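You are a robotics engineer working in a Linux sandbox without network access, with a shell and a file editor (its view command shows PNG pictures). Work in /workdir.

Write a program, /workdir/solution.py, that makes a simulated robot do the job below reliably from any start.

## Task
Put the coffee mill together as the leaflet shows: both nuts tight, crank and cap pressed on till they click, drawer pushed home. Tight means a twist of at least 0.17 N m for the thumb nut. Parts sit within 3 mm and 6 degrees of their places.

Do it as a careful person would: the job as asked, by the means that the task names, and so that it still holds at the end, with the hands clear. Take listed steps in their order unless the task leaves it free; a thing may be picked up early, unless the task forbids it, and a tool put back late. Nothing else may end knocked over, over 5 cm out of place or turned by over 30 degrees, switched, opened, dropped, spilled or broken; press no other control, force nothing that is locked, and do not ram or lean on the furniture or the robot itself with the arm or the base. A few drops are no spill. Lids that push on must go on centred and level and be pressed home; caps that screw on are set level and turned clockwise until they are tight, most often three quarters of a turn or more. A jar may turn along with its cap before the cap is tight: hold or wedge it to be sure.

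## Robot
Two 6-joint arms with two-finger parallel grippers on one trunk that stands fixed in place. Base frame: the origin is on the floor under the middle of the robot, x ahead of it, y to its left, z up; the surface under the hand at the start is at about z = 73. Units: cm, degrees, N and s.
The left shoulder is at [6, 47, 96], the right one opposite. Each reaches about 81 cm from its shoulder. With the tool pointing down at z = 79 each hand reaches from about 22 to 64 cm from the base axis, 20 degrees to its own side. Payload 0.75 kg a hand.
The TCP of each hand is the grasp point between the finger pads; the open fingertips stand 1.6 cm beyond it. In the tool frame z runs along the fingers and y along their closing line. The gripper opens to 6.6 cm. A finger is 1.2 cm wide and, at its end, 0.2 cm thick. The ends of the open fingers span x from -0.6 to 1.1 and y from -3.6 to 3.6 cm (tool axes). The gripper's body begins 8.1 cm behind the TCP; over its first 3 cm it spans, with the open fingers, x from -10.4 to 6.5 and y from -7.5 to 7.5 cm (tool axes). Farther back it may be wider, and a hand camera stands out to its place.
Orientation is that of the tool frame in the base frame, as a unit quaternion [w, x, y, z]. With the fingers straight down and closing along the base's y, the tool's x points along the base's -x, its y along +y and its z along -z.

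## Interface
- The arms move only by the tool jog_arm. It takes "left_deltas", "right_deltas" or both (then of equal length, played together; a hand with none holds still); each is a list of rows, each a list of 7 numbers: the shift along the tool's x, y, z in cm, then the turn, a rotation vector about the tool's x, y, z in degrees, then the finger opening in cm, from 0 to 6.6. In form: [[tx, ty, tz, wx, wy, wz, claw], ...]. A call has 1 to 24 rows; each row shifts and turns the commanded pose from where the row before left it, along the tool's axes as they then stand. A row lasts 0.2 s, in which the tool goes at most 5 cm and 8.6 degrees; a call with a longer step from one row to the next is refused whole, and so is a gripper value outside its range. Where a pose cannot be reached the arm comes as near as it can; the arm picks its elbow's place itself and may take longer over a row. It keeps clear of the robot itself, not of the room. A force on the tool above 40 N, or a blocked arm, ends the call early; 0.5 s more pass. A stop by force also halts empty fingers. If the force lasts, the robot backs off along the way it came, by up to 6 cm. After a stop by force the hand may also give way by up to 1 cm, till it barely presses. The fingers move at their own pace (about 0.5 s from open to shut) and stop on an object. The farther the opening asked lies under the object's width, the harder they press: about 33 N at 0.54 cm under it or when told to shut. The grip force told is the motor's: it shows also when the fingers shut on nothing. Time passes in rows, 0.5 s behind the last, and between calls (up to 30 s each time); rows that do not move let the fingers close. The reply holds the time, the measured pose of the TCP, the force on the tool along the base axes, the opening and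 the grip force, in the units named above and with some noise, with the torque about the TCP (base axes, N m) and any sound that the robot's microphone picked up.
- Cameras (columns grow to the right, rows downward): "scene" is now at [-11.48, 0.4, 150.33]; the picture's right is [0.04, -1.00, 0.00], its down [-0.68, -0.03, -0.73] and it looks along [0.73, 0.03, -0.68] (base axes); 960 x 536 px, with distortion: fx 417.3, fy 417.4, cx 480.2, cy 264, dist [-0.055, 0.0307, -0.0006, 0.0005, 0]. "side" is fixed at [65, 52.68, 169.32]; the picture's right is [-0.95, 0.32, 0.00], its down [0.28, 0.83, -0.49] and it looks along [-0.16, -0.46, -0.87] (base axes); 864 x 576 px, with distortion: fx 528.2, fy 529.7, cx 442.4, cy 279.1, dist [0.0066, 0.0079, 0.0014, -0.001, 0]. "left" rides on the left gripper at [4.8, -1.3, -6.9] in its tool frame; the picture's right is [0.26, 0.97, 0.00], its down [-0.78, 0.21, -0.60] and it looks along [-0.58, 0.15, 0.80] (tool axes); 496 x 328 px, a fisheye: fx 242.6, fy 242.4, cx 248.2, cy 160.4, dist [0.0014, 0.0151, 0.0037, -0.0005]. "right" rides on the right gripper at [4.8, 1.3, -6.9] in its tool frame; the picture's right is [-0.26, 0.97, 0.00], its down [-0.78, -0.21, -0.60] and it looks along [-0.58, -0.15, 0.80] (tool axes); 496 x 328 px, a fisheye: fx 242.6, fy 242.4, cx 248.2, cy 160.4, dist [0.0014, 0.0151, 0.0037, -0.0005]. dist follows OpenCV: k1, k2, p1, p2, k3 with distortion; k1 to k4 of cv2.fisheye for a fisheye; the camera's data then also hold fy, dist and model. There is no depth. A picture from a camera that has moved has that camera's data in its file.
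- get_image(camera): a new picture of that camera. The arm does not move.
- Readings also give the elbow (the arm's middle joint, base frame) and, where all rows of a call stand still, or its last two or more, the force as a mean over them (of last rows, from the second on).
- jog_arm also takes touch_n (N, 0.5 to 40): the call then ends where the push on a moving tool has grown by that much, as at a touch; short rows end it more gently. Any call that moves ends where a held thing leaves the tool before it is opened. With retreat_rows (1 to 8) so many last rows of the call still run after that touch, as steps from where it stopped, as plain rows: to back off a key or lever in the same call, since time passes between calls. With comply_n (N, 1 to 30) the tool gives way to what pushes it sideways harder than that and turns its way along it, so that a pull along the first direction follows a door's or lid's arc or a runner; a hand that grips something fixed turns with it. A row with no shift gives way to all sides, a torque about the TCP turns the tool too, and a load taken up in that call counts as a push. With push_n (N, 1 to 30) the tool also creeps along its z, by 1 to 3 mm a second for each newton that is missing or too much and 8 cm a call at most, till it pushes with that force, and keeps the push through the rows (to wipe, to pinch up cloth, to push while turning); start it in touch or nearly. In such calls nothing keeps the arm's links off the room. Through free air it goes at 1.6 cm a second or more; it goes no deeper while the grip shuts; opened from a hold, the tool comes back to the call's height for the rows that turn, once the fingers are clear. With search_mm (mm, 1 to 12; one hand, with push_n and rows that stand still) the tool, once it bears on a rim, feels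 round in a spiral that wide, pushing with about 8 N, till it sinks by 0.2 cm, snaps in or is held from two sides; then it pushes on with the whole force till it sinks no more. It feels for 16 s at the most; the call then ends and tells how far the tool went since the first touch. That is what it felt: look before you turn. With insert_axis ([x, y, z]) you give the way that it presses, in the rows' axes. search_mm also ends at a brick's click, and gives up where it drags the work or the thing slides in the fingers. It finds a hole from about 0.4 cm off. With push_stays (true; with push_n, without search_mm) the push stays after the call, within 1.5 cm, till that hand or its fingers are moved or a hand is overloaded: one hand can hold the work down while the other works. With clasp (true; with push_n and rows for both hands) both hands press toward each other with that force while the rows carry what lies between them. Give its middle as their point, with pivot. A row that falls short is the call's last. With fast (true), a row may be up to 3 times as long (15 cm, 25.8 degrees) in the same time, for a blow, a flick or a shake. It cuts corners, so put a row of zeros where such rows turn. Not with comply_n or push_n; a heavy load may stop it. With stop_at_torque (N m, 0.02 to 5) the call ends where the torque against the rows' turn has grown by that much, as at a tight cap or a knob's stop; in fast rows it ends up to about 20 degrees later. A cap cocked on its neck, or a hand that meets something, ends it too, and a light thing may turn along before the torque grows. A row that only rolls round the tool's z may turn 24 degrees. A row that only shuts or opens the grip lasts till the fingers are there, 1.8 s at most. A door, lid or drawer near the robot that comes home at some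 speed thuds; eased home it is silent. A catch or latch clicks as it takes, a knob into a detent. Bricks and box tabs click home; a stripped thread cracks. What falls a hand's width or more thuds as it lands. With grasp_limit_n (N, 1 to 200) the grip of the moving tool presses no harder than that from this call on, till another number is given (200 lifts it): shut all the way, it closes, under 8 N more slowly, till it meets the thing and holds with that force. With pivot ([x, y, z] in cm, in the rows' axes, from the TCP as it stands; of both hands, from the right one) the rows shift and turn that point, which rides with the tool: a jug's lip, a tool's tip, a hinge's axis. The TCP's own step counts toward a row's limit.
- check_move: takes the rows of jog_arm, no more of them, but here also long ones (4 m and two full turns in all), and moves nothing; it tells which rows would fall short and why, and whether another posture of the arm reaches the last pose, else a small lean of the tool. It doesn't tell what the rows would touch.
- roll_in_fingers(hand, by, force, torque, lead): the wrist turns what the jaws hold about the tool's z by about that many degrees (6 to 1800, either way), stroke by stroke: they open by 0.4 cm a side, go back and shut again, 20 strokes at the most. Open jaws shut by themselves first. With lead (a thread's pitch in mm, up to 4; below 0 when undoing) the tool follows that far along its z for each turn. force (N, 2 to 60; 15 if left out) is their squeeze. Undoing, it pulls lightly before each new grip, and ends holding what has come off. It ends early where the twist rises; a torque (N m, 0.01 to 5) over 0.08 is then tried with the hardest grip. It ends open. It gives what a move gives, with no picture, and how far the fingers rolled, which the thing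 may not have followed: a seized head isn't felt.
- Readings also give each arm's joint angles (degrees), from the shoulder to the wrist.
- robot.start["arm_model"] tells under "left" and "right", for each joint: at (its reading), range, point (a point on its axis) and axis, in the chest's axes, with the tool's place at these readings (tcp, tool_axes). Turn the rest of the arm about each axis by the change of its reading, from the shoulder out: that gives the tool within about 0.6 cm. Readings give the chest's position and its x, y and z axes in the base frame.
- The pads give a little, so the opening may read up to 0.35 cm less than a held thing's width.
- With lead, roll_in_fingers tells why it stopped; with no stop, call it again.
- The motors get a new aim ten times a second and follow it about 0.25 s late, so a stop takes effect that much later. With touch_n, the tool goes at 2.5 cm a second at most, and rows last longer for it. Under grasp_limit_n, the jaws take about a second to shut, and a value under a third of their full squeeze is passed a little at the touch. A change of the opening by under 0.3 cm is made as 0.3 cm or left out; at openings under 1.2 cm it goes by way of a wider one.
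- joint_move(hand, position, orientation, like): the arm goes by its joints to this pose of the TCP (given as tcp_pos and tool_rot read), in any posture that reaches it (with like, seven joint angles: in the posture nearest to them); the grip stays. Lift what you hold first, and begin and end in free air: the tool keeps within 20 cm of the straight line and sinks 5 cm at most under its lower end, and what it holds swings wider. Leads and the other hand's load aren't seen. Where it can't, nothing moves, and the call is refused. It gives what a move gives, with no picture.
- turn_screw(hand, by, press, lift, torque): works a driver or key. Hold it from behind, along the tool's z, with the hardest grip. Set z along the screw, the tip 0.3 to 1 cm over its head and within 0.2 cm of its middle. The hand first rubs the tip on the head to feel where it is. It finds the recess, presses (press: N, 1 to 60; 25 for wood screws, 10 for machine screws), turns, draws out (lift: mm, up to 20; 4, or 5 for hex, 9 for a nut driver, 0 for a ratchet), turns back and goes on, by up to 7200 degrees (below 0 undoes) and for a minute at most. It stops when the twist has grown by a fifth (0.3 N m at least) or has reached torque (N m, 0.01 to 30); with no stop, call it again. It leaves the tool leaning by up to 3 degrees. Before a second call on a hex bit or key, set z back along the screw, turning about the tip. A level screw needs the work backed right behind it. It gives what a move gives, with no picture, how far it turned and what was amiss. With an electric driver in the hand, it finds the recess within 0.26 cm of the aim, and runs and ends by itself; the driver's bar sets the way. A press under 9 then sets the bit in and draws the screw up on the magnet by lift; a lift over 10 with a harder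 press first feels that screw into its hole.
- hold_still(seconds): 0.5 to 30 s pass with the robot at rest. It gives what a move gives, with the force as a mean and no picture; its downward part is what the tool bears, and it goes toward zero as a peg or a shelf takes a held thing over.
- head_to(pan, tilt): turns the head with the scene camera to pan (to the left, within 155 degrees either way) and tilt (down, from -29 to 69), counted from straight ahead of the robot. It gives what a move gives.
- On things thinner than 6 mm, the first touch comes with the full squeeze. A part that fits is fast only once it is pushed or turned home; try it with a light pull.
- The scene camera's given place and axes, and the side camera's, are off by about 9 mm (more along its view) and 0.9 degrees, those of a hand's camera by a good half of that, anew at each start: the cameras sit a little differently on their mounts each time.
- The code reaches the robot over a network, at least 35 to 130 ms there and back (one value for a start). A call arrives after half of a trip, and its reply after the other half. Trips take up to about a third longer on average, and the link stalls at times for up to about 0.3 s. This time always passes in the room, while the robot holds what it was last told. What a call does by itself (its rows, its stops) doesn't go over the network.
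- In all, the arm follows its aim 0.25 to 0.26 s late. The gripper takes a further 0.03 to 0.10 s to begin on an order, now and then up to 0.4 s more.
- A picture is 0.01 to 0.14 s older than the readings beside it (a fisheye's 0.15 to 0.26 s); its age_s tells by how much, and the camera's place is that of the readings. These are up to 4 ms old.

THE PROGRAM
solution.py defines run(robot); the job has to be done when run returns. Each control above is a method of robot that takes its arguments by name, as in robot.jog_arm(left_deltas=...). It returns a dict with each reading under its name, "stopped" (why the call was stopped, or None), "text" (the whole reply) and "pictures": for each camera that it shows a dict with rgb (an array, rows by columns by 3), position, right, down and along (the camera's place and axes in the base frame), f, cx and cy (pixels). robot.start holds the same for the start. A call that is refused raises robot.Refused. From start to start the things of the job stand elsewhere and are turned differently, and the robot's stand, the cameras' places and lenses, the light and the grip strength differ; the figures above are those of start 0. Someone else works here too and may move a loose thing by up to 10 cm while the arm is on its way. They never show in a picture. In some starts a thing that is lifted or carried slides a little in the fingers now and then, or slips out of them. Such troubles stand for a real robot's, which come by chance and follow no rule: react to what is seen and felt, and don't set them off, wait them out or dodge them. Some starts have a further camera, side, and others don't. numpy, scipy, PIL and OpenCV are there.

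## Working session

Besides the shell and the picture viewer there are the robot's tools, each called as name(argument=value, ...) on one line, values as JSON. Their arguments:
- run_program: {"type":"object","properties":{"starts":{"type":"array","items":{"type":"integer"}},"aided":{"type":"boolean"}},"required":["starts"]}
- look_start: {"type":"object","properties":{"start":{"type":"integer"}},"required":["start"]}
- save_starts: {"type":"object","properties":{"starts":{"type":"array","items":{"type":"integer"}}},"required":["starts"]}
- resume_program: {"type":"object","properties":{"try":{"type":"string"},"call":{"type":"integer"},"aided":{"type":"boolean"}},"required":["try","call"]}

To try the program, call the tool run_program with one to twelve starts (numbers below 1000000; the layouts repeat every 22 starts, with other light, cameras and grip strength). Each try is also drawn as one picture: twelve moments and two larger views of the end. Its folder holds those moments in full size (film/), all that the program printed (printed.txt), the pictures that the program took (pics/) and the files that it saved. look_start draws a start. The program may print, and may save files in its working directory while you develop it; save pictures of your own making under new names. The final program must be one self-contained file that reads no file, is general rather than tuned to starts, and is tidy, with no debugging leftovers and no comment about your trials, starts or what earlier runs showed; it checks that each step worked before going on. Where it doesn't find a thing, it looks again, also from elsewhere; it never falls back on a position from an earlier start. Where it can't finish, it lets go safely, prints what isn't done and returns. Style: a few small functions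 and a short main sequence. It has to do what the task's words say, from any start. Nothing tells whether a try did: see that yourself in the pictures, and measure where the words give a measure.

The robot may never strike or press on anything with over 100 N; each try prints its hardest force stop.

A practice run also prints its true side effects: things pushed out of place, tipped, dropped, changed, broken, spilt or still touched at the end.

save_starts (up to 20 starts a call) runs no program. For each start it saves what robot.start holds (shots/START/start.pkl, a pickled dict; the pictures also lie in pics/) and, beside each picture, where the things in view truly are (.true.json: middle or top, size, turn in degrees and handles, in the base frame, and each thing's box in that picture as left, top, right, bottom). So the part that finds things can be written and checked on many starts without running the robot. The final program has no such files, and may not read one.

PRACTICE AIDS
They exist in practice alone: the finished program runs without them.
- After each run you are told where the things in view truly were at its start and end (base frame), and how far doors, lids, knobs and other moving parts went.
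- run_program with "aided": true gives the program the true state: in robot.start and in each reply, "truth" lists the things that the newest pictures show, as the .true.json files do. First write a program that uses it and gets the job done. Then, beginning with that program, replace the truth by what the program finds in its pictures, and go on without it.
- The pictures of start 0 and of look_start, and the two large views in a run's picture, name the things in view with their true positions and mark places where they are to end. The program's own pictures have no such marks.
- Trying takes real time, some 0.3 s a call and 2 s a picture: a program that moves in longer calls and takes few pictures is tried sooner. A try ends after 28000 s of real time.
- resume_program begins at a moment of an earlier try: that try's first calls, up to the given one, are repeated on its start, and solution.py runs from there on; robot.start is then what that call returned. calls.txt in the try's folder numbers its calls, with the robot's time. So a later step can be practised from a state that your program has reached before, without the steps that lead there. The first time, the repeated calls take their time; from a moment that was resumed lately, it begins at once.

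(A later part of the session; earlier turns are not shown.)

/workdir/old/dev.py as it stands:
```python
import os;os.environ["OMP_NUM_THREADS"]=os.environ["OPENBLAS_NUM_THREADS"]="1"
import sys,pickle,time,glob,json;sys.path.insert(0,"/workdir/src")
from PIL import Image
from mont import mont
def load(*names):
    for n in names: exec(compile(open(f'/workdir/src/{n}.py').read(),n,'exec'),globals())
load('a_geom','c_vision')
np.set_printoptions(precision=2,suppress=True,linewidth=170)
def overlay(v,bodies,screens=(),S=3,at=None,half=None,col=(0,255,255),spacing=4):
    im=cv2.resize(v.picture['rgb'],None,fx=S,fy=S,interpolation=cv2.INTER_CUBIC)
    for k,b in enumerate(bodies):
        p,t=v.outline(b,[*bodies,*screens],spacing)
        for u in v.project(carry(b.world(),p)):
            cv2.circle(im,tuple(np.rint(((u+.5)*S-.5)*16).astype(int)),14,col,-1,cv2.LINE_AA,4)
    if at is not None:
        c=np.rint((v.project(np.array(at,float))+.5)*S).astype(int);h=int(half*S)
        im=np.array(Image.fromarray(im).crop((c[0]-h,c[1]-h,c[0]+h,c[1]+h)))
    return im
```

```bash
cd /workdir; cat src/e_plan.py src/f_calib.py
```

```text
# ---------------------------------------------------------------- the bench: what stands where, and how to get round it

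ROOM = Shape(block("", (-30, 19.5), (-62, 62), (0, 84)),          # the robot's own stand
             block("", (0, 120), (-90, -60), (0, 200)),           # the wall on the right
             block("", (56, 120), (-90, 90), (124, 200)))         # the cupboard overhead
SURROUNDS = Shape(block("", (-60, 60), (-90, 90), (-20, TABLE)),  # in the mill's frame: the table and the leaflet
                  Hull("", [(x, y, z) for y in (-8, 52) for x, z in ((14, TABLE), (24, 26), (40, 26), (40, TABLE))]))
GRADE = np.r_[np.clip(0.15 + 0.1 * (FINGERTIP - BALLS[:, 2]), 0, 1.3), [1.5] * 5]    # room wanted round each ball


class Part(Body):
    def __init__(self, kind, pose):
        super().__init__(kind.shape, pose)
        self.kind, self.seated = kind, False

    def centre(self):
        return carry(self.world(), self.shape.middle)


def distances(points, bodies, limit=7.0):
    """How far each point is from the nearest body, up to limit."""
    flat = points.reshape(-1, 3)
    found = np.full(len(flat), limit)
    for body in bodies:
        for solid in body.shape.solids:
            T = body.world() @ solid.at
            corners = carry(T, solid.corners)
            low, high = corners.min(0) - limit, corners.max(0) + limit
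            near = np.flatnonzero((flat[:, 1] > low[1]) & (flat[:, 1] < high[1]) & (flat[:, 2] < high[2]))
            near = near[(flat[near, 0] > low[0]) & (flat[near, 0] < high[0])]
            if len(near):
                found[near] = np.minimum(found[near], solid.distance(carry(inv(T), flat[near])))
    return found.reshape(points.shape[:-1])


class Bench:
    def __init__(self, robot):
        self.robot, self.parts, self.random = robot, [], np.random.default_rng(0)
        self.arms = [Arm(robot, side) for side in ("left", "right")]
        self.mill = Body(BOX, shift([55, 0, 74.5]))
        self.board = Body(BOARD, np.eye(4), parent=self.mill)
        self.furniture = [Body(ROOM, np.eye(4)), Body(SURROUNDS, np.eye(4), parent=self.mill)]

    def other(self, arm):
        return self.arms[1 - self.arms.index(arm)]

    def things(self, but=None):
        return [self.mill, self.board] + [part for part in self.parts if part is not but]

    def snap(self, arm):
        """A view from the arm's camera."""
        picture = self.robot.get_image(camera=arm.side)["pictures"][arm.side]
        arm.note(camera_pose(picture) @ inv(arm.given_mount))
        other = self.other(arm)
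        screens = self.things() + arm.fingers + other.fingers + [Body(PALM, other.hand.pose)]
        return View(picture, Body(None, arm.mount, parent=arm.hand), screens)

    def room(self, arm, q):
        """The least free room round the arm and its load at each of these joints."""
        centres, radii = arm.balls(q, arm.gap)
        if arm.load:
            skin = carry(arm.load.pose, arm.load.shape.edges(99 * Z + X, 2.0)[0])
            centres, radii = np.concatenate([centres, carry(arm.pose_at(q), skin)], -2), np.r_[radii, np.zeros(len(skin))]
        other = self.other(arm)
        others, sizes = other.balls(other.q, other.gap)
        apart = (cdist(centres.reshape(-1, 3), others) - sizes).min(1).reshape(centres.shape[:-1]) - 1.5
        return (np.minimum(distances(centres, self.things(but=arm.load) + self.furniture), apart) - radii).min(-1)

    def travel(self, arm, goal):
        """Takes the arm to these joints by the safest of several ways: straight, or over the top at some height."""
        def raised(q, height):
            lifts = q + np.outer(np.arange(40), [0, -1.5, 0.6, 0, 0, 0])
            return lifts[np.argmax(place(arm.pose_at(lifts))[:, 2] > height)]

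        def risk(path):
            legs = [(a, b, np.abs(b - a) @ [1, 1, 1, 0.3, 0.3, 0.2]) for a, b in zip([arm.q] + path, path)]
            q = np.concatenate([np.linspace(a, b, int(length / 2.5) + 2)[1:] for a, b, length in legs])
            room = self.room(arm, q)
            return np.exp(-room / 0.6).sum() + 0.003 * len(q), room.min()

        paths = [[goal]] + [[raised(arm.q, height), raised(goal, height), goal] for height in range(84, 113, 7)]
        (_, room), path = min(((risk(path), path) for path in paths), key=lambda option: option[0])
        if room < min(0, self.room(arm, arm.q[None])[0] - 0.1):
            raise Trouble(f"no free way for the {arm.side} arm")
        for q in path:
            if np.abs(q - arm.q).max() > 0.5 and not (q is not goal and np.array_equal(q, goal)):
                arm.follow([q], 3.0 if arm.load else 4.0)

    def park(self, arm):
        self.travel(arm, arm.joints_for(shift([33, 0.85 * arm.shoulder[1], 104]) @ aim(0, 0)))

    def viewpoint(self, arm, target, azimuth, elevation, distance):
        """Joints from which the arm's camera sees target from about that direction and distance, or None."""
        count, draw = 5000, self.random.uniform
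        turns = aim(bearing(target - arm.shoulder) + draw(-90, 90, count), draw(0, 65, count), draw(-170, 170, count))
        rays = turns[:, :3, :3] @ arm.mount[:3, :3] @ unit(np.array([0, -0.17, 1]))
        spans = distance + self.random.exponential(3, count)
        eyes = target - spans[:, None] * rays
        q = arm.joints_for(shift(eyes) @ turns @ shift(-place(arm.mount)))
        cost = angle_between(rays, axis_z(aim(azimuth, 90 - elevation))) + 2.5 * spans + 10 * strain(q) + 0.02 * np.abs(q - arm.q).sum(1)
        best = [i for i in np.argsort(cost)[:400] if cost[i] < np.inf]
        screens = [b for b in self.things() if b.shape.distance(carry(inv(b.world()), target[None]))[0] > 0.6]
        for first in range(0, len(best), 25):
            some = best[first:first + 25]
            sight = distances(np.linspace(eyes[some], target, 24)[:-2], screens).min(0)
            free = np.flatnonzero((self.room(arm, q[some]) > 1.8) & (sight > 0.2))
            if len(free):
                return q[some[free[0]]]
        return None

    def look(self, arm, target, azimuth, elevation, distance):
        q = self.viewpoint(arm, target, azimuth, elevation, distance)
        if q is None:
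            return None
        self.travel(arm, q)
        return self.snap(arm)

    def hand_costs(self, arm, hands, gaps, shifts, bodies):
        """What it costs to bring the hand, open by gaps, to each of these poses from each of the shifts away."""
        cost = np.where(axis_z(hands)[:, 2] < -0.3, 0.0, np.inf)
        gaps, tight = np.broadcast_to(gaps, cost.shape), np.full(len(cost), np.inf)
        for away in shifts:
            live = np.flatnonzero(cost < np.inf)
            q = arm.joints_for(shift(away) @ hands[live]) if len(live) else np.zeros((0, 6))
            cost[live] += strain(q) / len(shifts)
            live, q = live[cost[live] < np.inf], q[cost[live] < np.inf]
            if not len(live):
                break
            centres, radii = arm.balls(q, gaps[live])
            tight[live] = np.minimum(tight[live], ((distances(centres, bodies, 5.5) - radii) / GRADE).min(1))
            cost[tight < 0.3] = np.inf
        return cost + 3 * np.exp(-1.5 * np.maximum(tight, 0))

    def grasp_costs(self, arm, part, pose, shifts, allowed):
        """For each allowed grasp of the part at pose: its lowest cost over the part's turns, and that hand pose."""
        kind = part.kind
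        hands = pose @ kind.turns[:, None] @ kind.grasps
        cost = np.full(hands.shape[:2], np.inf)
        cost[:, allowed] = self.hand_costs(
            arm, hands[:, allowed].reshape(-1, 4, 4), np.tile(opening(kind.widths[allowed]), len(hands)), shifts,
            self.things(but=part) + self.furniture + [Body(kind.shape, pose)]).reshape(len(hands), -1)
        return cost.min(0) + 0.15 / kind.depths, hands[cost.argmin(0), np.arange(len(kind.grasps))]

    def free_spot(self, part):
        """The roomiest place on the table that both hands reach."""
        spots = np.array([(x, y, place(self.mill.pose)[2] + TABLE) for x in (30, 31.5, 33) for y in np.arange(-14, 15, 2)])
        room = distances(spots + 2 * Z, [p for p in self.parts if p is not part], 13.0)
        return spots[np.argmax(room - 0.12 * np.abs(spots[:, 1]) - 0.2 * np.abs(spots[:, 0] - 31))]

    def stopovers(self, part):
        """Poses in which the part may be set down to be taken anew."""
        kind, spot = part.kind, self.free_spot(part)
        poses = [spin(Z, yaw) for yaw in ([0] if len(kind.turns) > 2 else range(0, 360 // len(kind.turns), 30))]
        if axis_z(part.world())[2] < -0.5 and kind is not COLLAR:
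            poses += [spin(Z, yaw) @ kind.rests[1] for yaw in range(0, 360, 45)]
        return [resting(kind, turned, spot) for turned in poses]

    def plan(self, part, seat):
        """The first move of the cheapest chain that takes the part to its seat: arm, grasp, hand pose, next pose."""
        kind, every = part.kind, np.ones(len(part.kind.grasps), bool)
        lifts = np.outer([0, 1.2, 3.5], Z)
        taken = [self.grasp_costs(arm, part, part.world(), lifts, every) for arm in self.arms]
        nodes = [np.array([cost for cost, _ in taken]),
                 np.array([self.grasp_costs(arm, part, seat, seating_shifts(kind), kind.seating)[0] for arm in self.arms])]
        poses = [part.world(), seat]
        if (nodes[0] + nodes[1]).min() > STOPOVER_COST + 1.5:
            poses += self.stopovers(part)
            nodes += [np.array([self.grasp_costs(arm, part, pose, lifts[::2], every)[0] for arm in self.arms]) for pose in poses[2:]]
        moves = np.array([[(a + b).min() + STOPOVER_COST for b in nodes] for a in nodes])
        total = moves[0] + shortest_path(moves, directed=False, indices=1)
        step = 1 + np.argmin(total[1:])
        if total[step] == np.inf:
            raise Trouble(f"no way to take the {kind.name}")
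        side, grasp = np.unravel_index(np.argmin(nodes[0] + nodes[step]), nodes[0].shape)
        return self.arms[side], grasp, taken[side][1][grasp], poses[step]


STOPOVER_COST = 1.5


def opening(width):
    return np.minimum(width + 1.4, WIDE_OPEN)


def seating_shifts(kind):
    top = kind.gates[0] + 2
    return np.outer(np.linspace(0, top, int(top / 2.5) + 2), kind.way)


def resting(kind, turned, spot):
    """The pose of a part that is turned so and lies with its middle over spot."""
    corners = carry(turned, kind.shape.corners)
    return shift(spot - np.r_[carry(turned, kind.shape.middle)[:2], corners[:, 2].min()]) @ turned


# ---------------------------------------------------------------- finding the mill and calibrating against it


def best_fit(sightings, body, poses, reaches):
    """Fits from each of these poses of body and keeps the best; returns its support."""
    results = []
    for body.pose in poses:
        results.append((fit(sightings, reaches), body.pose))
    body.pose = max(results, key=lambda result: result[0])[1]
    return fit(sightings, (3, 2, 2))


def register(view, mover, bodies, reach):
    """Corrects mover, which is or carries the view's camera, so that the bodies fit the picture."""
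    start, eye, guesses = mover.pose, inv(mover.world()) @ view.camera.world(), []
    for roll in np.linspace(-1, 1, 5) * reach / 7:
        mover.pose = start @ eye @ spin(Z, roll) @ inv(eye)
        (right, down), score = slide(view, bodies, reach)
        guesses.append((score, mover.pose @ eye @ turn(np.degrees([down, -right, 0]) / view.f) @ inv(eye)))
    guesses.sort(key=lambda guess: -guess[0])
    return best_fit([(view, body) for body in bodies], mover, [pose for _, pose in guesses[:3]], (10, 8, 6, 6, 4, 4))


def scene_view(bench, pan=0, tilt=48):
    bench.robot.head_to(pan=pan, tilt=tilt)
    picture = bench.robot.get_image(camera="scene")["pictures"]["scene"]
    return View(picture, Body(None, camera_pose(picture), (0.9, 0.9)), [bench.mill, bench.board])


def find_mill(bench):
    """Finds board and box in the head camera's picture."""
    for pan, tilt in ((0, 48), (12, 40), (-12, 55)):
        view, mill, guesses = scene_view(bench, pan, tilt), bench.mill, []
        height = place(mill.pose)[2]
        for x, y in itertools.product((48, 56, 64), range(-24, 25, 8)):
            mill.pose = shift([x, y, height])
            pixels, score = slide(view, [mill, bench.board], 22)
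            guesses.append((score, shift(view.point_at(view.project(place(mill.pose)) + pixels, height))))
        guesses.sort(key=lambda guess: -guess[0])
        view.camera.loosen(None)
        mill.loosen((30, 30, 1, 0.5, 0.5, 4))
        support = best_fit([(view, mill), (view, bench.board)], mill, [pose for _, pose in guesses[:4]], (8, 6, 4, 3))
        mill.pose = shift([*view.point_at(view.project(place(mill.pose)), height)]) @ spin(Z, bearing(mill.pose[:, 0]))
        mill.loosen(None)
        if support > 0.35:
            return
    raise Trouble("the mill's box was not found")


def calibrate_camera(bench, arm):
    """Finds where the hand's camera sits from how it sees the fingers."""
    camera, sightings = Body(None, arm.mount, (0.7, 0.4)), []
    for claw in (2.0, 5.5):
        arm.grip(claw)
        picture = bench.snap(arm).picture
        fingers = [Body(finger.shape, finger.pose) for finger in arm.fingers]
        view = View(picture, camera, fingers)
        sightings += [(view, finger) for finger in fingers[:2]]
    starts = shift(list(itertools.product((-0.7, 0, 0.7), repeat=3))) @ arm.mount
    best_fit(sightings, camera, starts, (18, 14, 10, 6, 4, 3))
    arm.mount = camera.pose


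def adjust_arms(bench, sights, mill):
    """Finds the joint offsets, tool offsets and place of the mill that explain the sights best."""
    spreads = np.r_[([1.5] * 6 + [0.3] * 3 + [1.2] * 3) * 2, 2, 2, 0.4, 0.05, 0.05, 1.5]

    def residuals(x):
        step = x * spreads
        for arm, own in zip(bench.arms, step[:24].reshape(2, 12)):
            arm.bias, arm.tool = own[:6], nudge(TOOL, own[6:])
        bench.mill.pose = nudge(mill, step[24:])
        misses = [weight @ difference(bench.mill.pose @ seen, arm.pose_at(q)) for arm, q, seen, weight in sights]
        return np.concatenate([x] + [miss / (1 + miss @ miss / 12) ** 0.25 for miss in misses])

    residuals(least_squares(residuals, np.zeros(len(spreads)), ftol=1e-3).x)
    for arm in bench.arms:
        arm.note(arm.told)


def calibrate_arms(bench):
    """Each hand looks at the mill from several sides; the joints' readings are then corrected to agree with that."""
    mill, sights = bench.mill.pose, []
    bench.furniture.append(Body(Shape(block("", (-24, 18), (-48, 48), (TABLE, 11))), np.eye(4), parent=bench.mill))
    for arm in bench.arms:
        side = np.sign(arm.shoulder[1])
        for point, azimuth, elevation, distance in CALIBRATION_VIEWS:
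            view = bench.look(arm, carry(bench.mill.pose, np.multiply(point, [1, side, 1])), -side * azimuth, elevation, distance)
            known = sum(sight[0] is arm for sight in sights)
            if view and register(view, arm.hand, bench.things(), 45 if known < 2 else 20) > 0.4:
                weight = np.linalg.cholesky(inv(arm.hand.spread + np.diag(np.repeat([0.05, 0.15], 3) ** 2))).T
                sights.append((arm, arm.q, inv(bench.mill.pose) @ arm.hand.pose, weight))
                adjust_arms(bench, sights, mill)
        if sum(sight[0] is arm for sight in sights) < 4:
            raise Trouble(f"the {arm.side} camera did not make out the mill")
        arm.doubt = (0.12, 0.3)
        bench.park(arm)
    bench.furniture.pop()


CALIBRATION_VIEWS = [((-2, 0, 5), 30, 45, 28), ((-3, 0, 7), 45, 65, 18), ((-3, 0, 7), 10, 35, 20), ((0, 0, 7), 75, 40, 18),
                     ((-3, 0, 7), 45, 25, 18), ((-6, 0, 3), 0, 55, 26), ((0, 14, 2), 60, 55, 30), ((-3, 22, 0), 20, 60, 32)]
```

```bash
cd /workdir; cat src/g_job.py src/y_tools.py src/z_debug.py; cat x2.py src/x2.py 2>/dev/null; cat dev.py
```

```text
# ---------------------------------------------------------------- handling one part


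def is_holding(arm, width):
    return -0.55 < arm.gap - width < 0.35


def pick(bench, arm, part, grasp, hand):
    """Takes the part with this grasp and lifts it."""
    held, width = inv(part.world()) @ hand, part.kind.widths[grasp]
    arm.grip(opening(width))
    bench.travel(arm, arm.joints_for(shift(5 * Z) @ hand))
    views = list(part.views)
    for height in (3, 1.1):
        arm.move_straight(shift(height * Z) @ arm.corrected(part.world() @ held))
        views.append(bench.snap(arm))
        if fit([(views[-1], part.loosen((0.15, 2)))], (5, 4, 3, 2)) < 0.25:
            raise Trouble(f"the {part.kind.name} is not where it was")
        fit([(view, part) for view in views], (3, 2, 2))
    arm.ease(place(arm.corrected(part.world() @ held)), tolerance=0.15)
    arm.grip(0)
    if not is_holding(arm, width):
        arm.grip(opening(width))
        arm.withdraw(4 * Z)
        raise Trouble(f"the fingers missed the {part.kind.name}")
    part.pose, part.parent, arm.load, arm.width = inv(arm.hand.pose) @ part.world(), arm.hand, part, width
    pinch = carry(part.pose @ held, np.zeros(3))
    part.pose = shift(-pinch[1] * Y) @ part.pose
    arm.withdraw(4 * Z)
    part.held_support = 0.55
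    study_load(bench, arm)


def study_load(bench, arm):
    """Checks that the load is still in the fingers and sees how it sits there, even if it has slid."""
    part = arm.load
    if not is_holding(arm, arm.width):
        raise Trouble(f"the {part.kind.name} slipped out of the fingers")
    view, was = bench.snap(arm), part.pose
    support = fit([(view, part.loosen((0.2, 0.1, 0.2, 1.5, 3, 1.5)))], (6, 4, 3, 2))
    seen, pivot = part.pose, shift(Z)
    if support < 0.8 * part.held_support:
        slid = [shift([x, 0, z]) @ pivot @ spin(Y, a) @ inv(pivot) @ was
                for x, z, a in itertools.product((-0.7, 0, 0.7), (-0.4, 0.3, 1), (-12, 0, 12))]
        if best_fit([(view, part.loosen((1, 0.1, 1, 2, 15, 2)))], part, slid, (12, 8, 6, 4)) < support + 0.05:
            part.pose = seen
    part.held_support = max(support, part.support)
    return view


def release(arm, away):
    part = arm.load
    part.pose, part.parent, arm.load = part.world(), None, None
    part.loosen(None)
    arm.grip(opening(arm.width))
    arm.withdraw(away)


def hand_for(bench, arm, pose, shifts):
    """The best hand pose that puts the load at pose, or at one that is as good."""
    part = arm.load
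    hands = pose @ part.kind.turns @ inv(part.pose)
    costs = bench.hand_costs(arm, hands, opening(arm.width), shifts, bench.things(but=part) + bench.furniture)
    if costs.min() == np.inf:
        raise Trouble(f"the {part.kind.name} sits badly in the fingers")
    return hands[costs.argmin()]


def set_down(bench, arm, pose):
    hand = hand_for(bench, arm, pose, [0.4 * Z, 3 * Z])
    bench.travel(arm, arm.joints_for(shift(4 * Z) @ hand))
    arm.move_straight(shift(Z) @ hand)
    arm.ease(place(hand) - 0.5 * Z, tolerance=0.1, pace=0.25, give=0.3)
    release(arm, 4 * Z)


def fetch(bench, kind, seat):
    """Gets a part of this kind into a hand that can seat it, by way of the table if need be."""
    for _ in range(5):
        part = locate(bench, kind)
        arm, grasp, hand, pose = bench.plan(part, seat)
        make_way(bench, arm)
        pick(bench, arm, part, grasp, hand)
        if pose is seat:
            return arm
        set_down(bench, arm, pose)
    raise Trouble(f"the {kind.name} would not come to lie right")


def make_way(bench, arm):
    bench.park(bench.other(arm))


def watch(bench, arm, point):
    """Posts the other hand so that its camera sees point from across this hand's line of sight."""
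    other = bench.other(arm)
    sight = bearing(point - carry(arm.hand.pose, place(arm.mount)))
    azimuth = min((sight + 75, sight - 75, sight + 105, sight - 105), key=lambda a: abs(wrap(a - bearing(point - other.shoulder))))
    other.grip(WIDE_OPEN)
    q = bench.viewpoint(other, point, azimuth, 15, 15)
    if q is not None:
        bench.travel(other, q)


def measure(bench, arm):
    """Sees from both hands how the load stands to the mill."""
    part = arm.load
    views = [study_load(bench, arm), bench.snap(bench.other(arm))]
    seated = [other.loosen((0.04, 0.8)) for other in bench.parts if other.seated]
    fit(itertools.product(views, [bench.mill, part.loosen((0.15, 0.05, 0.15, 1, 2, 1))] + seated), (6, 4, 4, 3, 2, 2))
    return views


def insert(bench, arm, seat):
    """Lines the load up at each gate and lowers it to its seat."""
    part, kind = arm.load, arm.load.kind
    way = bench.mill.pose[:3, :3] @ kind.way
    hand = hand_for(bench, arm, seat, seating_shifts(kind))
    goal = hand @ part.pose
    bench.travel(arm, arm.joints_for(shift((kind.gates[0] + 3) * way) @ hand))
    for gate in kind.gates:
        arm.move_straight(shift((gate + 0.9) * way) @ arm.corrected(goal @ inv(part.pose)))
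        watch(bench, arm, place(goal) + gate * way)
        measure(bench, arm)
        target = place(arm.corrected(shift(place(goal) - place(part.world())) @ arm.hand.pose))
        arm.ease(target + (gate + 0.2) * way, way, tolerance=0.06)
        measure(bench, arm)
        target = place(arm.corrected(shift(place(goal) - place(part.world())) @ arm.hand.pose))
        if not arm.ease(target + (gate - 0.5) * way, way, tolerance=0.06, pace=0.2):
            measure(bench, arm)
            arm.play([arm.sent] * 3, push_n=8, search_mm=4, insert_axis=(-way @ arm.sent[:3, :3]).tolist())
            measure(bench, arm)
    arm.ease(target - 0.3 * way, way, give=0.5)
    measure(bench, arm)


def swing(bench, arm, nut, grasps):
    """The longest clockwise run of hand poses round the nut with any of these grasps, and its cost."""
    centre, angles = shift(place(nut.world())), np.arange(360, 0, -5.0)
    hands = centre @ spin(Z, angles) @ grasps[:, None]
    costs = bench.hand_costs(arm, hands.reshape(-1, 4, 4), 3.4, [0 * Z], bench.things(but=nut) + bench.furniture)
    good = np.tile(costs.reshape(len(grasps), -1) < 0.9, 2)
    runs = np.zeros(good.shape, int)
    for k in range(good.shape[1] - 2, -1, -1):
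        runs[:, k] = good[:, k] * (1 + runs[:, k + 1])
    grasp, first = np.unravel_index(runs.argmax(), runs.shape)
    return np.roll(hands[grasp], -first, 0)[:runs.max()]


KINDS = {k.name: k for k, _ in STEPS}
def overlay(v,bodies,S=3,at=None,half=None,col=(0,255,255),spacing=4):
    from PIL import Image
    im=cv2.resize(v.picture['rgb'],None,fx=S,fy=S,interpolation=cv2.INTER_CUBIC)
    for k,b in enumerate(bodies):
        p,t=v.outline(b,spacing)
        for u in v.project(carry(b.world(),p)):
            cv2.circle(im,tuple(np.rint(((u+.5)*S-.5)*16).astype(int)),12,col,-1,cv2.LINE_AA,4)
    if at is not None:
        c=np.rint((v.project(np.array(at,float))+.5)*S).astype(int);h=int(half*S)
        im=np.array(Image.fromarray(im).crop((c[0]-h,c[1]-h,c[0]+h,c[1]+h)))
    return im
def true_mill(truth):
    t=[t for t in truth if t['name']=='mill box'][0];return shift([t['centre'][0],t['centre'][1],74.5])
def true_poses(t,F):
    """candidate poses of a truth entry, the most likely first"""
    k=KINDS[t['name']];mid=shift(-k.shape.middle);c=shift(t['centre']);yaw=t['yaw']+(180 if k is DRAWER else 0)*0
    if t['tilt'] in (0,180): Ts=[c@spin(Z,yaw+a)@spin(X,t['tilt'])@mid for a in ((0,180) if k is DRAWER else (0,))];return Ts
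    if k is CRANK and t['tilt']>60: Ts=[c@spin(Z,yaw)@spin(Y,a)@spin(X,s*t['tilt'])@mid for s in(1,-1) for a in range(-15,16,3)]
    elif t['tilt']>80: Ts=[c@spin(Z,yaw+a)@spin(X,t['tilt'])@mid for a in range(0,360,15)]
    else: Ts=[c@spin(Z,a)@spin(X,t['tilt'])@spin(Z,yaw+b-a)@mid for a in range(0,360,10) for b in ((0,180) if k is DRAWER else (0,))]
    G=[Body(BOARD,F),Body(Shape(SURROUNDS.solids[0]),F)];pts=np.r_[k.shape.corners,k.shape.edges(99*Z+X,.3)[0]]
    def pen(T):
        d=np.array([distances(carry(T,pts),[g]).min() for g in G]);return abs(d.min())+(.3*abs(d.max()) if t['tilt']<80 else 0)
    return sorted(Ts,key=pen)


import os, pickle, time, traceback
from PIL import Image
np.set_printoptions(precision=2, suppress=True, linewidth=200)
LOGF = open('log.txt', 'w')
T0 = time.time()
def log(*a):
    print('%4d %4.0f' % (Spy.count, time.time() - T0), *a, file=LOGF, flush=True)
class Spy:
    count = 0; truth = {}; pic = 0; rows = []
    def __init__(s, robot):
        s.robot, s.start, s.Refused = robot, robot.start, robot.Refused
        s.see(robot.start)
    def see(s, d):
        if d.get('truth'):
            Spy.last = d['truth']
            for name in {t['name'] for t in d['truth']}:
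                ts = [t for t in d['truth'] if t['name'] == name]
                if name != 'thumb nut' or len(ts) == 2 or name not in Spy.truth: Spy.truth[name] = ts
    def __getattr__(s, name):
        f = getattr(s.robot, name)
        def call(**k):
            d = f(**k); Spy.count += 1; s.see(d)
            if name == 'jog_arm':
                side = 'left' if 'left_deltas' in k else 'right'; rows = k[side + '_deltas']
                Spy.rows.append((side, rows, {a: b for a, b in k.items() if 'deltas' not in a}, {a: b for a, b in d.items() if a.startswith(side) or a in ('stopped', 'time_s')}))
                extra = {a: b for a, b in d.items() if b and a not in ('text', 'truth', 'pictures', 'time_s') and not a.startswith(('left', 'right', 'chest', 'head'))}
                odd = [l for l in d['text'].split('\n') if l and not l.startswith(('left', 'right', 'chest', 'head', 'time_s'))]
                opts = {a: b for a, b in k.items() if 'deltas' not in a}
                log('   jog', side[0], len(rows), 'claw', round(rows[-1][6], 2), opts or '', 'pos', d[side + '_tcp_pos'], 'F', d[side + '_ft_force'], 'M', d[side + '_torque'], 'gap', d[side + '_finger_gap'], d[side + '_finger_force'], '!!' + str(odd) if odd else '')
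            elif name == 'get_image': Spy.pic += 1
            return d
        return call
def traced(f, show=lambda *a, **k: ''):
    def g(*a, **k):
        log('>', f.__name__, show(*a, **k))
        return f(*a, **k)
    g.__name__ = f.__name__
    return g
def shot(tag, views, bodies, at, half=90):
    ims = [overlay(v, bodies, S=3, at=at, half=half) for v in views]
    Image.fromarray(np.concatenate(ims, 1)).save('o_%04d_%s.jpg' % (Spy.count, tag), quality=85)
def pose_text(T): return '%s tilt %.1f@%.0f yaw %.1f' % (place(T), angle_between(axis_z(T), Z), bearing(axis_z(T)), bearing(T[:, 0]))
_measure = measure
def measure(bench, arm):
    views = _measure(bench, arm); p = arm.load; M = inv(bench.mill.pose)
    log('  measure', p.kind.name, pose_text(M @ p.world()), 'sup %.2f box %.2f' % (p.support, bench.mill.support), 'sd', np.sqrt(np.diag(p.spread))[:3] * 10, 'moved', difference(p.pose, p.anchor),
        'hand', difference(arm.hand.pose, arm.hand.anchor), 'true', [(np.array(t['centre']) - place(Spy.F)).round(1).tolist() + [t['tilt']] for t in Spy.truth.get(p.kind.name, [])], 'est', carry(M, p.centre()))
    for s in bench.parts:
        if s.seated and s.kind is SPINDLE: log('    spindle tip', carry(M @ s.world(), 10 * Z), 'sup %.2f' % s.support)
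    shot('measure', views, [bench.mill, p] + [s for s in bench.parts if s.seated], place(p.world()))
    return views
_study = study_load
def study_load(bench, arm):
    v = _study(bench, arm); p = arm.load
    log('  study', p.kind.name, 'sup %.2f' % p.support, 'moved', difference(p.pose, p.anchor), 'gap', arm.gap)
    shot('study', [v], [p], p.centre(), 110); return v
_snap = Bench.snap
def snap(self, arm):
    self.view = _snap(self, arm); return self.view
Bench.snap = snap
_ease = Arm.ease
def ease(self, goal, *a, **k):
    log('> ease', goal - self.position(), k); ok = _ease(self, goal, *a, **k); log('  eased', ok, 'left', goal - self.position()); return ok
Arm.ease = ease
_follow = Arm.follow
def follow(self, path, *a, **k):
    _follow(self, path, *a, **k); log('  followed', self.side, 'q', self.q.round(0), 'miss', path[-1] - self.q, place(self.pose_at(path[-1])) - self.position())
Arm.follow = follow
pick = traced(pick, lambda b, arm, part, g, hand: '%s %s tilt %.0f az %.0f %s depth %.2f' % (arm.side, part.kind.name, angle_between(axis_z(hand), -Z), bearing(axis_z(hand)), '^' if hand[2, 0] > 0 else 'v', part.kind.depths[g]))
set_down, insert, release, watch = map(traced, (set_down, insert, release, watch))

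def locate(bench, kind):
    part = [p for p in bench.parts if p.kind is kind and not p.seated][0]
    arm = min(bench.arms, key=lambda a: norm(a.shoulder - part.centre()))
    make_way(bench, arm); arm.grip(WIDE_OPEN)
    az = bearing(part.centre() - arm.shoulder)
    views = [v for v in (bench.look(arm, part.centre(), az + d, e, 11 + kind.shape.radius) for d, e in ((-40, 55), (40, 50))) if v]
    t = min(Spy.truth[kind.name], key=lambda t: norm(t['centre'] - part.centre()))
    D = bench.mill.pose @ inv(Spy.F); poses = [D @ T for T in true_poses(t, Spy.F)[:8]]; res = []
    for part.pose in poses:
        part.loosen((0.3, 4)); res.append((fit([(v, part) for v in views]), part.pose))
    part.pose = max(res, key=lambda r: r[0])[1]; part.loosen((0.3, 4)); s = fit([(v, part) for v in views], (3, 2, 2))
    log('  locate', kind.name, 'sup %.2f' % s, pose_text(part.pose), 'err', carry(inv(D), part.centre()) - t['centre'], 'true tilt', t['tilt'], [difference(v.camera.parent.pose, v.camera.parent.anchor) for v in views])
    shot('locate', views, [part], part.centre(), 70); part.views = views
    return part

def finish(bench, arm, seat):
    part = arm.load
    release(arm, (part.kind.gates[0] + 2) * part.kind.way); part.seated = True
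def checkpoint(bench, step):
    keep = [a.robot for a in bench.arms]
    for o in (bench, *bench.arms): o.robot = None
    bench.view = None
    for a in bench.arms: a.reply = None
    for p in bench.parts: p.views = []; p.kind = p.kind.name
    pickle.dump(dict(bench=pack(bench), step=step, count=Spy.count, F=Spy.F, truth=Spy.truth), open('ck_%s.pkl' % step, 'wb'))
    for p in bench.parts: p.kind = KINDS[p.kind]
    for o in (bench, *bench.arms): o.robot = keep[0]
    log('CHECKPOINT', step, 'call', Spy.count)
def pack(b):
    return dict(mill=b.mill.pose, parts=[(p.kind, p.world(), p.seated) for p in b.parts], arms=[{k: getattr(a, k) for k in ('bias', 'tool', 'doubt', 'claw', 'sent', 'given_mount', 'mount')} for a in b.arms])
def restore(robot, path):
    D = pickle.load(open(path, 'rb')); s = D['bench']; Spy.count, Spy.F = D['count'], D['F']; Spy.truth = {**D['truth'], **Spy.truth}
    robot.start = dict(robot.start, pictures={k: dict(position=np.zeros(3), right=X, down=Y, along=Z) for k in ('left', 'right')})
    if 'left_tcp_pos' not in robot.start: robot.start = dict(robot.hold_still(seconds=0.5), pictures=robot.start['pictures'])
    b = Bench(robot); b.mill.pose = s['mill']
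    for a, d in zip(b.arms, s['arms']): a.__dict__.update(d); a.read(robot.start)
    for k, T, seated in s['parts']: p = Part(KINDS[k], T); p.seated = seated; b.parts.append(p)
    return b, D['step']

def run(robot):
    robot = Spy(robot)
    try:
        if RESUME and robot.start.get('time_s', 1) > 0: bench, first = restore(robot, RESUME)
        else:
            bench, first = Bench(robot), 0
            for arm in bench.arms: bench.park(arm)
            find_mill(bench); Spy.F = true_mill(Spy.truth['mill box'])
            for arm in bench.arms: calibrate_camera(bench, arm); log('mount', difference(arm.mount, inv(TOOL) @ arm.given_mount))
            calibrate_arms(bench)
            for arm in bench.arms: log('bias', arm.bias, difference(arm.tool, TOOL))
            log('mill', difference(bench.mill.pose, Spy.F)); D = bench.mill.pose @ inv(Spy.F)
            bench.parts = [Part(KINDS[n], D @ true_poses(t, Spy.F)[0]) for n, ts in Spy.truth.items() if n in KINDS for t in ts]
        for step, (kind, i) in list(enumerate(STEPS))[first:LAST]:
            checkpoint(bench, step)
            seat = bench.mill.pose @ kind.seats[i]
            arm = fetch(bench, kind, seat)
            insert(bench, arm, seat); finish(bench, arm, seat)
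        checkpoint(bench, LAST)
    except Exception:
        log(traceback.format_exc()); print(traceback.format_exc()[-150:])
    pickle.dump((Spy.rows, {k: v for k, v in robot.start.items() if k != 'pictures'}), open('rows.pkl', 'wb'))
def nut_truth(seat):
    t=min(Spy.truth['thumb nut'],key=lambda t:norm(t['centre']-place(seat)));return t['centre'],t['yaw'],t['tilt'],t['foot_top_z']
def finish(bench,arm,seat):
    part=arm.load;log('nut',nut_truth(seat))
    release(arm,2*Z);part.seated=True;bench.snap(arm);log('released',nut_truth(seat))
    part.pose=shift([*place(seat)[:2],place(seat)[2]+nut_truth(seat)[0][2]-.775-place(Spy.F)[2]-7.91])
    G=NUT.grasps[(NUT.depths>.5)&(axis_z(NUT.grasps)[:,2]<-.3)]
    G=G[np.abs(carry(G,np.array([[0,0,.7]]))[:,0,2]-1.0)<.01]
    runs=[swing(bench,a,part,G) for a in bench.arms];log([(len(r),angle_between(axis_z(r[0]),-Z) if len(r) else 0) for r in runs])
    a=bench.arms[int(np.argmax([len(r) for r in runs]))];hands=max(runs,key=len)[:18];make_way(bench,a);a.grip(3.6)
    bench.travel(a,a.joints_for(shift(4*Z)@hands[0]));a.move_straight(shift(Z)@hands[0]);a.ease(place(hands[0]),tolerance=.15)
    for k in range(14):
        v=bench.snap(a);shot('nut',[v],[part,bench.mill],part.centre());log('stroke',k,nut_truth(seat),'hand err',place(hands[0])-a.position())
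        a.grip(0,grasp_limit_n=15)
        q=a.joints_for(hands);off=inverse(a.shoulder,a.sent)-a.q
        st=a.play(forward(a.shoulder,q+off+(a.q-q[0])*np.linspace(1,0,len(q))[:,None]),stop_at_torque=.25);log('end err',place(hands[-1])-a.position(),a.reply['text'][-300:] if st else '')
        a.grip(3.6)
        if st:break
        a.follow(q[::-1][::3].tolist() and np.r_[q[::-1][3::3],q[:1]]);a.ease(place(hands[0]),tolerance=.15)
    a.withdraw(4*Z);bench.snap(a);log('end',nut_truth(seat))
import os;os.environ["OMP_NUM_THREADS"]=os.environ["OPENBLAS_NUM_THREADS"]="1"
import sys,pickle,time,glob,json
from PIL import Image
from mont import mont
for _f in sorted(glob.glob('/workdir/src/[a-g]_*.py')): exec(compile(open(_f).read(),_f,'exec'),globals())
np.set_printoptions(precision=2,suppress=True,linewidth=170)
exec(open('/workdir/src/y_tools.py').read(),globals())
class Fake:
    def __init__(s,n): s.start=pickle.load(open(f'/workdir/shots/{n}/start.pkl','rb'))
def truth_of(n):
    seen={}
    for f in sorted(glob.glob(f'/workdir/shots/{n}/pics/*.true.json')):
        for t in json.load(open(f))['things']: seen[(t['name'],tuple(t['centre']))]=t
    return list(seen.values())
```

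```bash
cd /workdir; ls runs/017_start0 | head -50; grep -v "jog\|followed" runs/017_start0/log.txt | cut -c1-260 | tail -30
```

```text
calls.txt
ck_0.pkl
ck_1.pkl
film
film.png
log.txt
o_0072_locate.jpg
o_0088_study.jpg
o_0097_study.jpg
o_0098_measure.jpg
o_0101_study.jpg
o_0102_measure.jpg
o_0110_study.jpg
o_0111_measure.jpg
o_0124_locate.jpg
pics
printed.txt
rows.pkl
solution.py
  97   95   study burr spindle sup 0.65 moved [-0.01 -0.06  0.1   0.37 -0.47 -0.86] gap 0.68
  98   95   measure burr spindle [-0.14  0.45  8.43] tilt 0.2@-16 yaw -23.8 sup 0.65 box 0.55 sd [0.16 0.1  0.36] moved [ 0.02 -0.01 -0.05 -0.   -0.07 -0.  ] hand [-0.03  0.02  0.02  0.   -0.1   0.12] true [[-0.2, 0.4, 13.3, 1]] est [-0.12  0.45 13.43]
  98   95 > ease [ 0.14 -0.45  0.09] {'tolerance': 0.06}
 100   97   eased True left [ 0.06 -0.17  0.19]
 101   98   study burr spindle sup 0.64 moved [-0.03  0.01  0.05 -0.01 -0.12  0.01] gap 0.68
 102   98   measure burr spindle [-0.08  0.17  8.23] tilt 0.4@-27 yaw -23.7 sup 0.64 box 0.55 sd [0.16 0.1  0.35] moved [ 0.04 -0.01 -0.06  0.01  0.09 -0.02] hand [-0.01  0.02  0.05  0.01 -0.13  0.03] true [[-0.1, 0.1, 13.1, 1]] est [-0.05  0.16 13.23]
 102   98 > ease [ 0.08 -0.17 -0.42] {'tolerance': 0.06, 'pace': 0.2}
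 107  103   eased True left [ 0.    0.   -0.07]
 107  103 > ease [ 0.    0.   -0.59] {'give': 0.5}
 109  104   eased False left [-0.04  0.08 -0.53]
 110  105   study burr spindle sup 0.64 moved [-0.06  0.02  0.12 -0.02 -0.67  0.03] gap 0.68
 111  105   measure burr spindle [ 0.07 -0.07  7.73] tilt 0.6@-42 yaw -23.8 sup 0.61 box 0.55 sd [0.17 0.11 0.38] moved [ 0.07 -0.02 -0.18  0.03  1.05 -0.07] hand [ 0.02 -0.03  0.03  0.05  0.   -0.  ] true [[0.1, -0.1, 12.6, 1]] est [ 0.1  -0.11 12.73]
 111  105 > release 
 113  107 CHECKPOINT 1 call 113
 124  116   locate burr ring sup 0.73 [41.16 -2.16 74.44] tilt 37.7@-179 yaw 140.0 err [-0.14 -0.15  0.23] true tilt 38 [array([ 0.08, -0.05, -0.05, -0.06, -0.05, -0.03]), array([-0.08,  0.05,  0.05,  0.06,  0.06,  0.03])]
 127  119 > pick left burr ring tilt 27 az -96 v depth 0.90
 134  124 > ease [-0.37  0.65 -1.67] {'tolerance': 0.15}
 139  126   eased False left [ 0.12  0.25 -0.8 ]
 142  127 Traceback (most recent call last):
  File "solution.py", line 1247, in run
    arm = fetch(bench, kind, seat)
  File "solution.py", line 1026, in fetch
    pick(bench, arm, part, grasp, hand)
    ~~~~^^^^^^^^^^^^^^^^^^^^^^^^^^^^^^^
  File "solution.py", line 1156, in g
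    return f(*a, **k)
  File "solution.py", line 968, in pick
    raise Trouble(f"the fingers missed the {part.kind.name}")
<run_path>.Trouble: the fingers missed the burr ring
```

```bash
cd /workdir; grep -v "followed" runs/017_start4/log.txt | cut -c1-250 | tail -62
```

```text
 211  173 > ease [-0.05  0.14 -1.06] {'tolerance': 0.15}
 212  173    jog r 1 claw 6.6  pos [55.07, -14.98, 80.73] F [-9.4, -4.2, 2.9] M [-0.05, 0.13, 0.19] gap 6.61 0.1 
 213  174    jog r 1 claw 6.6  pos [55.15, -14.97, 80.55] F [-4.0, -1.6, 4.0] M [-0.04, 0.11, 0.17] gap 6.61 0.0 
 214  174    jog r 1 claw 6.6  pos [55.24, -14.92, 80.48] F [1.9, 1.2, 2.8] M [-0.04, 0.12, 0.17] gap 6.61 0.2 
 215  174    jog r 1 claw 6.6  pos [55.08, -15.0, 80.12] F [2.0, -0.4, 2.1] M [-0.04, 0.13, 0.17] gap 6.61 0.0 
 216  174    jog r 1 claw 6.6  pos [55.02, -14.95, 79.95] F [2.4, 0.5, 3.4] M [-0.04, 0.16, 0.21] gap 6.61 0.1 
 217  175    jog r 1 claw 6.6  pos [54.81, -15.01, 79.74] F [4.5, 0.9, 2.5] M [-0.04, 0.08, 0.17] gap 6.61 0.0 
 217  175   eased True left [0.11 0.02 0.05]
 218  176    jog r 2 claw 0.0  pos [54.84, -14.99, 79.7] F [6.5, 1.6, 3.2] M [-0.12, 0.07, 0.19] gap 5.67 32.9 
 219  177    jog r 7 claw 0.0  pos [54.71, -14.95, 83.56] F [4.2, 2.2, -8.2] M [0.04, -0.13, -0.17] gap 5.67 32.4 
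 220  178   study bean hopper sup 0.65 moved [-0.11 -0.03  0.09  0.2   0.02  0.37] gap 5.67
 220  178 > insert 
 221  180    jog r 11 claw 0.0  pos [52.44, -15.91, 98.94] F [14.2, 4.8, -2.9] M [-0.09, 0.01, 0.04] gap 5.67 32.5 
 222  184    jog r 24 claw 0.0  pos [55.43, 0.57, 100.69] F [-9.4, -9.4, -2.0] M [-0.02, 0.11, -0.01] gap 5.67 32.5 
 223  184    jog r 1 claw 0.0  pos [55.56, 0.66, 100.81] F [0.4, -0.2, 0.1] M [-0.12, 0.2, 0.01] gap 5.67 33.5 
 224  186    jog r 5 claw 0.0  pos [55.02, 0.19, 97.26] F [11.1, 10.7, -3.9] M [0.15, -0.08, -0.02] gap 5.67 33.1 
 224  186 > watch 
 225  186    jog l 2 claw 6.6  pos [34.24, 40.7, 103.64] F [-2.1, -0.4, -1.5] M [-0.01, -0.19, -0.01] gap 6.61 0.1 
 226  189    jog l 22 claw 6.6  pos [43.52, 7.25, 95.0] F [-2.2, 1.6, 2.5] M [0.0, -0.06, 0.26] gap 6.61 0.1 
 227  190   study bean hopper sup 0.65 moved [ 0.02 -0.01  0.01  0.09  0.24 -0.05] gap 5.67
 228  190   measure bean hopper [-0.37 -0.41 17.55] tilt 1.9@54 yaw -45.3 sup 0.67 box 0.47 sd [0.1  0.13 0.2 ] moved [-0.   -0.01 -0.01  0.21 -0.19  0.04] hand [ 0.02  0.01  0.02 -0.01  0.15 -0.16] true [[-0.3, -0.2, 20.1, 2]] est [-0.32 -0.34 20.25
 228  190     spindle tip [ 0.18 -0.21 17.73] sup 0.61
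 228  191 > ease [0.39 0.41 0.25] {'tolerance': 0.06}
 228  191   eased True left [0.39 0.41 0.25]
 229  191   study bean hopper sup 0.65 moved [ 0.    0.01  0.   -0.18  0.16 -0.04] gap 5.67
 230  192   measure bean hopper [-0.36 -0.43 17.55] tilt 1.9@54 yaw -45.3 sup 0.67 box 0.47 sd [0.1  0.13 0.2 ] moved [-0.   -0.01 -0.01  0.19 -0.15  0.04] hand [ 0.03 -0.    0.01  0.    0.14 -0.13] true [[-0.3, -0.2, 20.1, 2]] est [-0.31 -0.35 20.25
 230  192     spindle tip [ 0.2  -0.24 17.74] sup 0.64
 230  192 > ease [ 0.39  0.42 -0.45] {'tolerance': 0.06, 'pace': 0.2}
 231  193    jog r 1 claw 0.0  pos [55.13, 0.39, 98.65] F [-9.5, -10.2, -5.4] M [0.15, -0.06, 0.01] gap 5.67 33.4 
 231  193   eased False left [ 0.15  0.22 -1.6 ]
 232  193   study bean hopper sup 0.65 moved [ 0.    0.01  0.02 -0.21  0.23 -0.03] gap 5.67
 233  194   measure bean hopper [-0.2  -0.15 18.72] tilt 1.2@54 yaw -45.1 sup 0.65 box 0.43 sd [0.1  0.13 0.2 ] moved [-0.   -0.01  0.    0.2  -0.06  0.02] hand [-0.04  0.06  0.06  0.09  0.17  0.07] true [[-0.1, 0.0, 21.3, 1]] est [-0.16 -0.1  21.42]
 233  194     spindle tip [ 0.16 -0.16 17.74] sup 0.53
 234  199    jog r 3 claw 0.0 {'push_n': 8, 'search_mm': 4, 'insert_axis': [0.690867467175717, -0.0348425080748787, 0.7221413590352386]} pos [55.32, 0.64, 91.53] F [-6.5, -5.4, -0.3] M [0.02, -0.05, -0.02] gap 5.67 32.5 
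 235  200   study bean hopper sup 0.65 moved [ 0.    0.01  0.   -0.29  0.02 -0.05] gap 5.67
 236  200   measure bean hopper [-0.12  0.3  11.66] tilt 0.2@14 yaw -44.3 sup 0.62 box 0.52 sd [0.1  0.13 0.19] moved [ 0.    0.01 -0.   -0.25 -0.04 -0.06] hand [-0.13  0.1   0.12  0.16  0.02  0.22] true [[0.0, 0.3, 14.2, 0]] est [-0.11  0.31 14.36]
 236  200     spindle tip [ 0.03  0.01 17.72] sup 0.41
 237  202    jog r 5 claw 0.0  pos [56.44, 1.49, 88.15] F [2.4, 2.0, 15.6] M [0.0, 0.24, 0.12] gap 5.67 32.9 
 237  202 > watch 
 238  203    jog l 2 claw 6.6  pos [43.54, 7.21, 94.83] F [-1.6, 1.3, 1.7] M [0.0, -0.03, 0.12] gap 6.61 0.0 
 239  206    jog l 8 claw 6.6  pos [46.58, 4.95, 87.95] F [-6.7, 8.2, 2.4] M [0.17, -0.16, 0.15] gap 6.61 0.0 
 240  207   study bean hopper sup 0.45 moved [ 0.41  0.09 -1.3  -0.13 35.64 -0.44] gap 5.67
 241  209   measure bean hopper [0.3  0.58 8.9 ] tilt 30.5@46 yaw -44.0 sup 0.44 box 0.54 sd [0.1  0.19 0.4 ] moved [ 0.05 -0.   -0.23 -0.93  0.03 -0.21] hand [0.01 0.11 0.08 0.11 0.14 0.12] true [[0.9, 0.9, 11.6, 26]] est [ 1.26  1.56 11.22]
 241  209     spindle tip [-0.02  0.05 17.73] sup 0.22
 241  209 > ease [-0.31 -0.58  1.17] {'tolerance': 0.06}
 241  209   eased True left [-0.31 -0.58  1.17]
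 242  210   study bean hopper sup 0.49 moved [ 0.04 -0.04 -0.21 -0.17 -0.5   0.  ] gap 5.67
 243  210   measure bean hopper [0.02 0.1  9.23] tilt 25.6@45 yaw -45.3 sup 0.50 box 0.53 sd [0.12 0.12 0.23] moved [ 0.07 -0.09 -0.44  1.25 -4.16  0.51] hand [ 0.03  0.1   0.06  0.25  0.07 -0.05] true [[0.9, 0.9, 11.6, 26]] est [ 0.84  0.93 11.66]
 243  210     spindle tip [ 0.02  0.05 17.73] sup 0.28
 243  210 > ease [-0.02 -0.11  0.14] {'tolerance': 0.06, 'pace': 0.2}
 243  210   eased True left [-0.02 -0.11  0.14]
 243  210 > ease [-0.02 -0.1  -1.93] {'give': 0.5}
 244  212    jog r 1 claw 0.0  pos [56.49, 1.5, 88.1] F [6.3, 7.2, 17.0] M [-0.15, 0.06, 0.08] gap 5.67 33.1 
 245  213    jog r 1 claw 0.0  pos [56.48, 1.49, 88.08] F [7.9, 8.4, 19.0] M [-0.12, 0.06, 0.08] gap 5.67 32.8 
 245  213   eased False left [-0.07 -0.17 -1.87]
 246  213   study bean hopper sup 0.63 moved [ 0.02 -0.02 -0.16 -0.21  1.96 -0.17] gap 5.67
 247  214   measure bean hopper [0.04 0.07 9.24] tilt 26.0@46 yaw -45.9 sup 0.59 box 0.53 sd [0.1  0.12 0.21] moved [-0.02 -0.    0.05  0.92 -0.71  0.21] hand [ 0.01  0.06  0.1   0.29 -0.03 -0.02] true [[0.9, 0.9, 11.5, 26]] est [ 0.86  0.91 11.66]
 247  214     spindle tip [ 0.11  0.17 17.71] sup 0.26
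 247  214 > release 
 248  215    jog r 2 claw 6.6  pos [56.02, 0.99, 85.87] F [6.1, 6.8, 9.2] M [-0.09, 0.07, 0.03] gap 6.61 0.1 
 249  217    jog r 17 claw 6.6  pos [56.03, 0.7, 93.96] F [1.2, 1.6, -5.0] M [0.18, -0.1, -0.02] gap 6.61 0.2 
 249  217 CHECKPOINT 3 call 249
```

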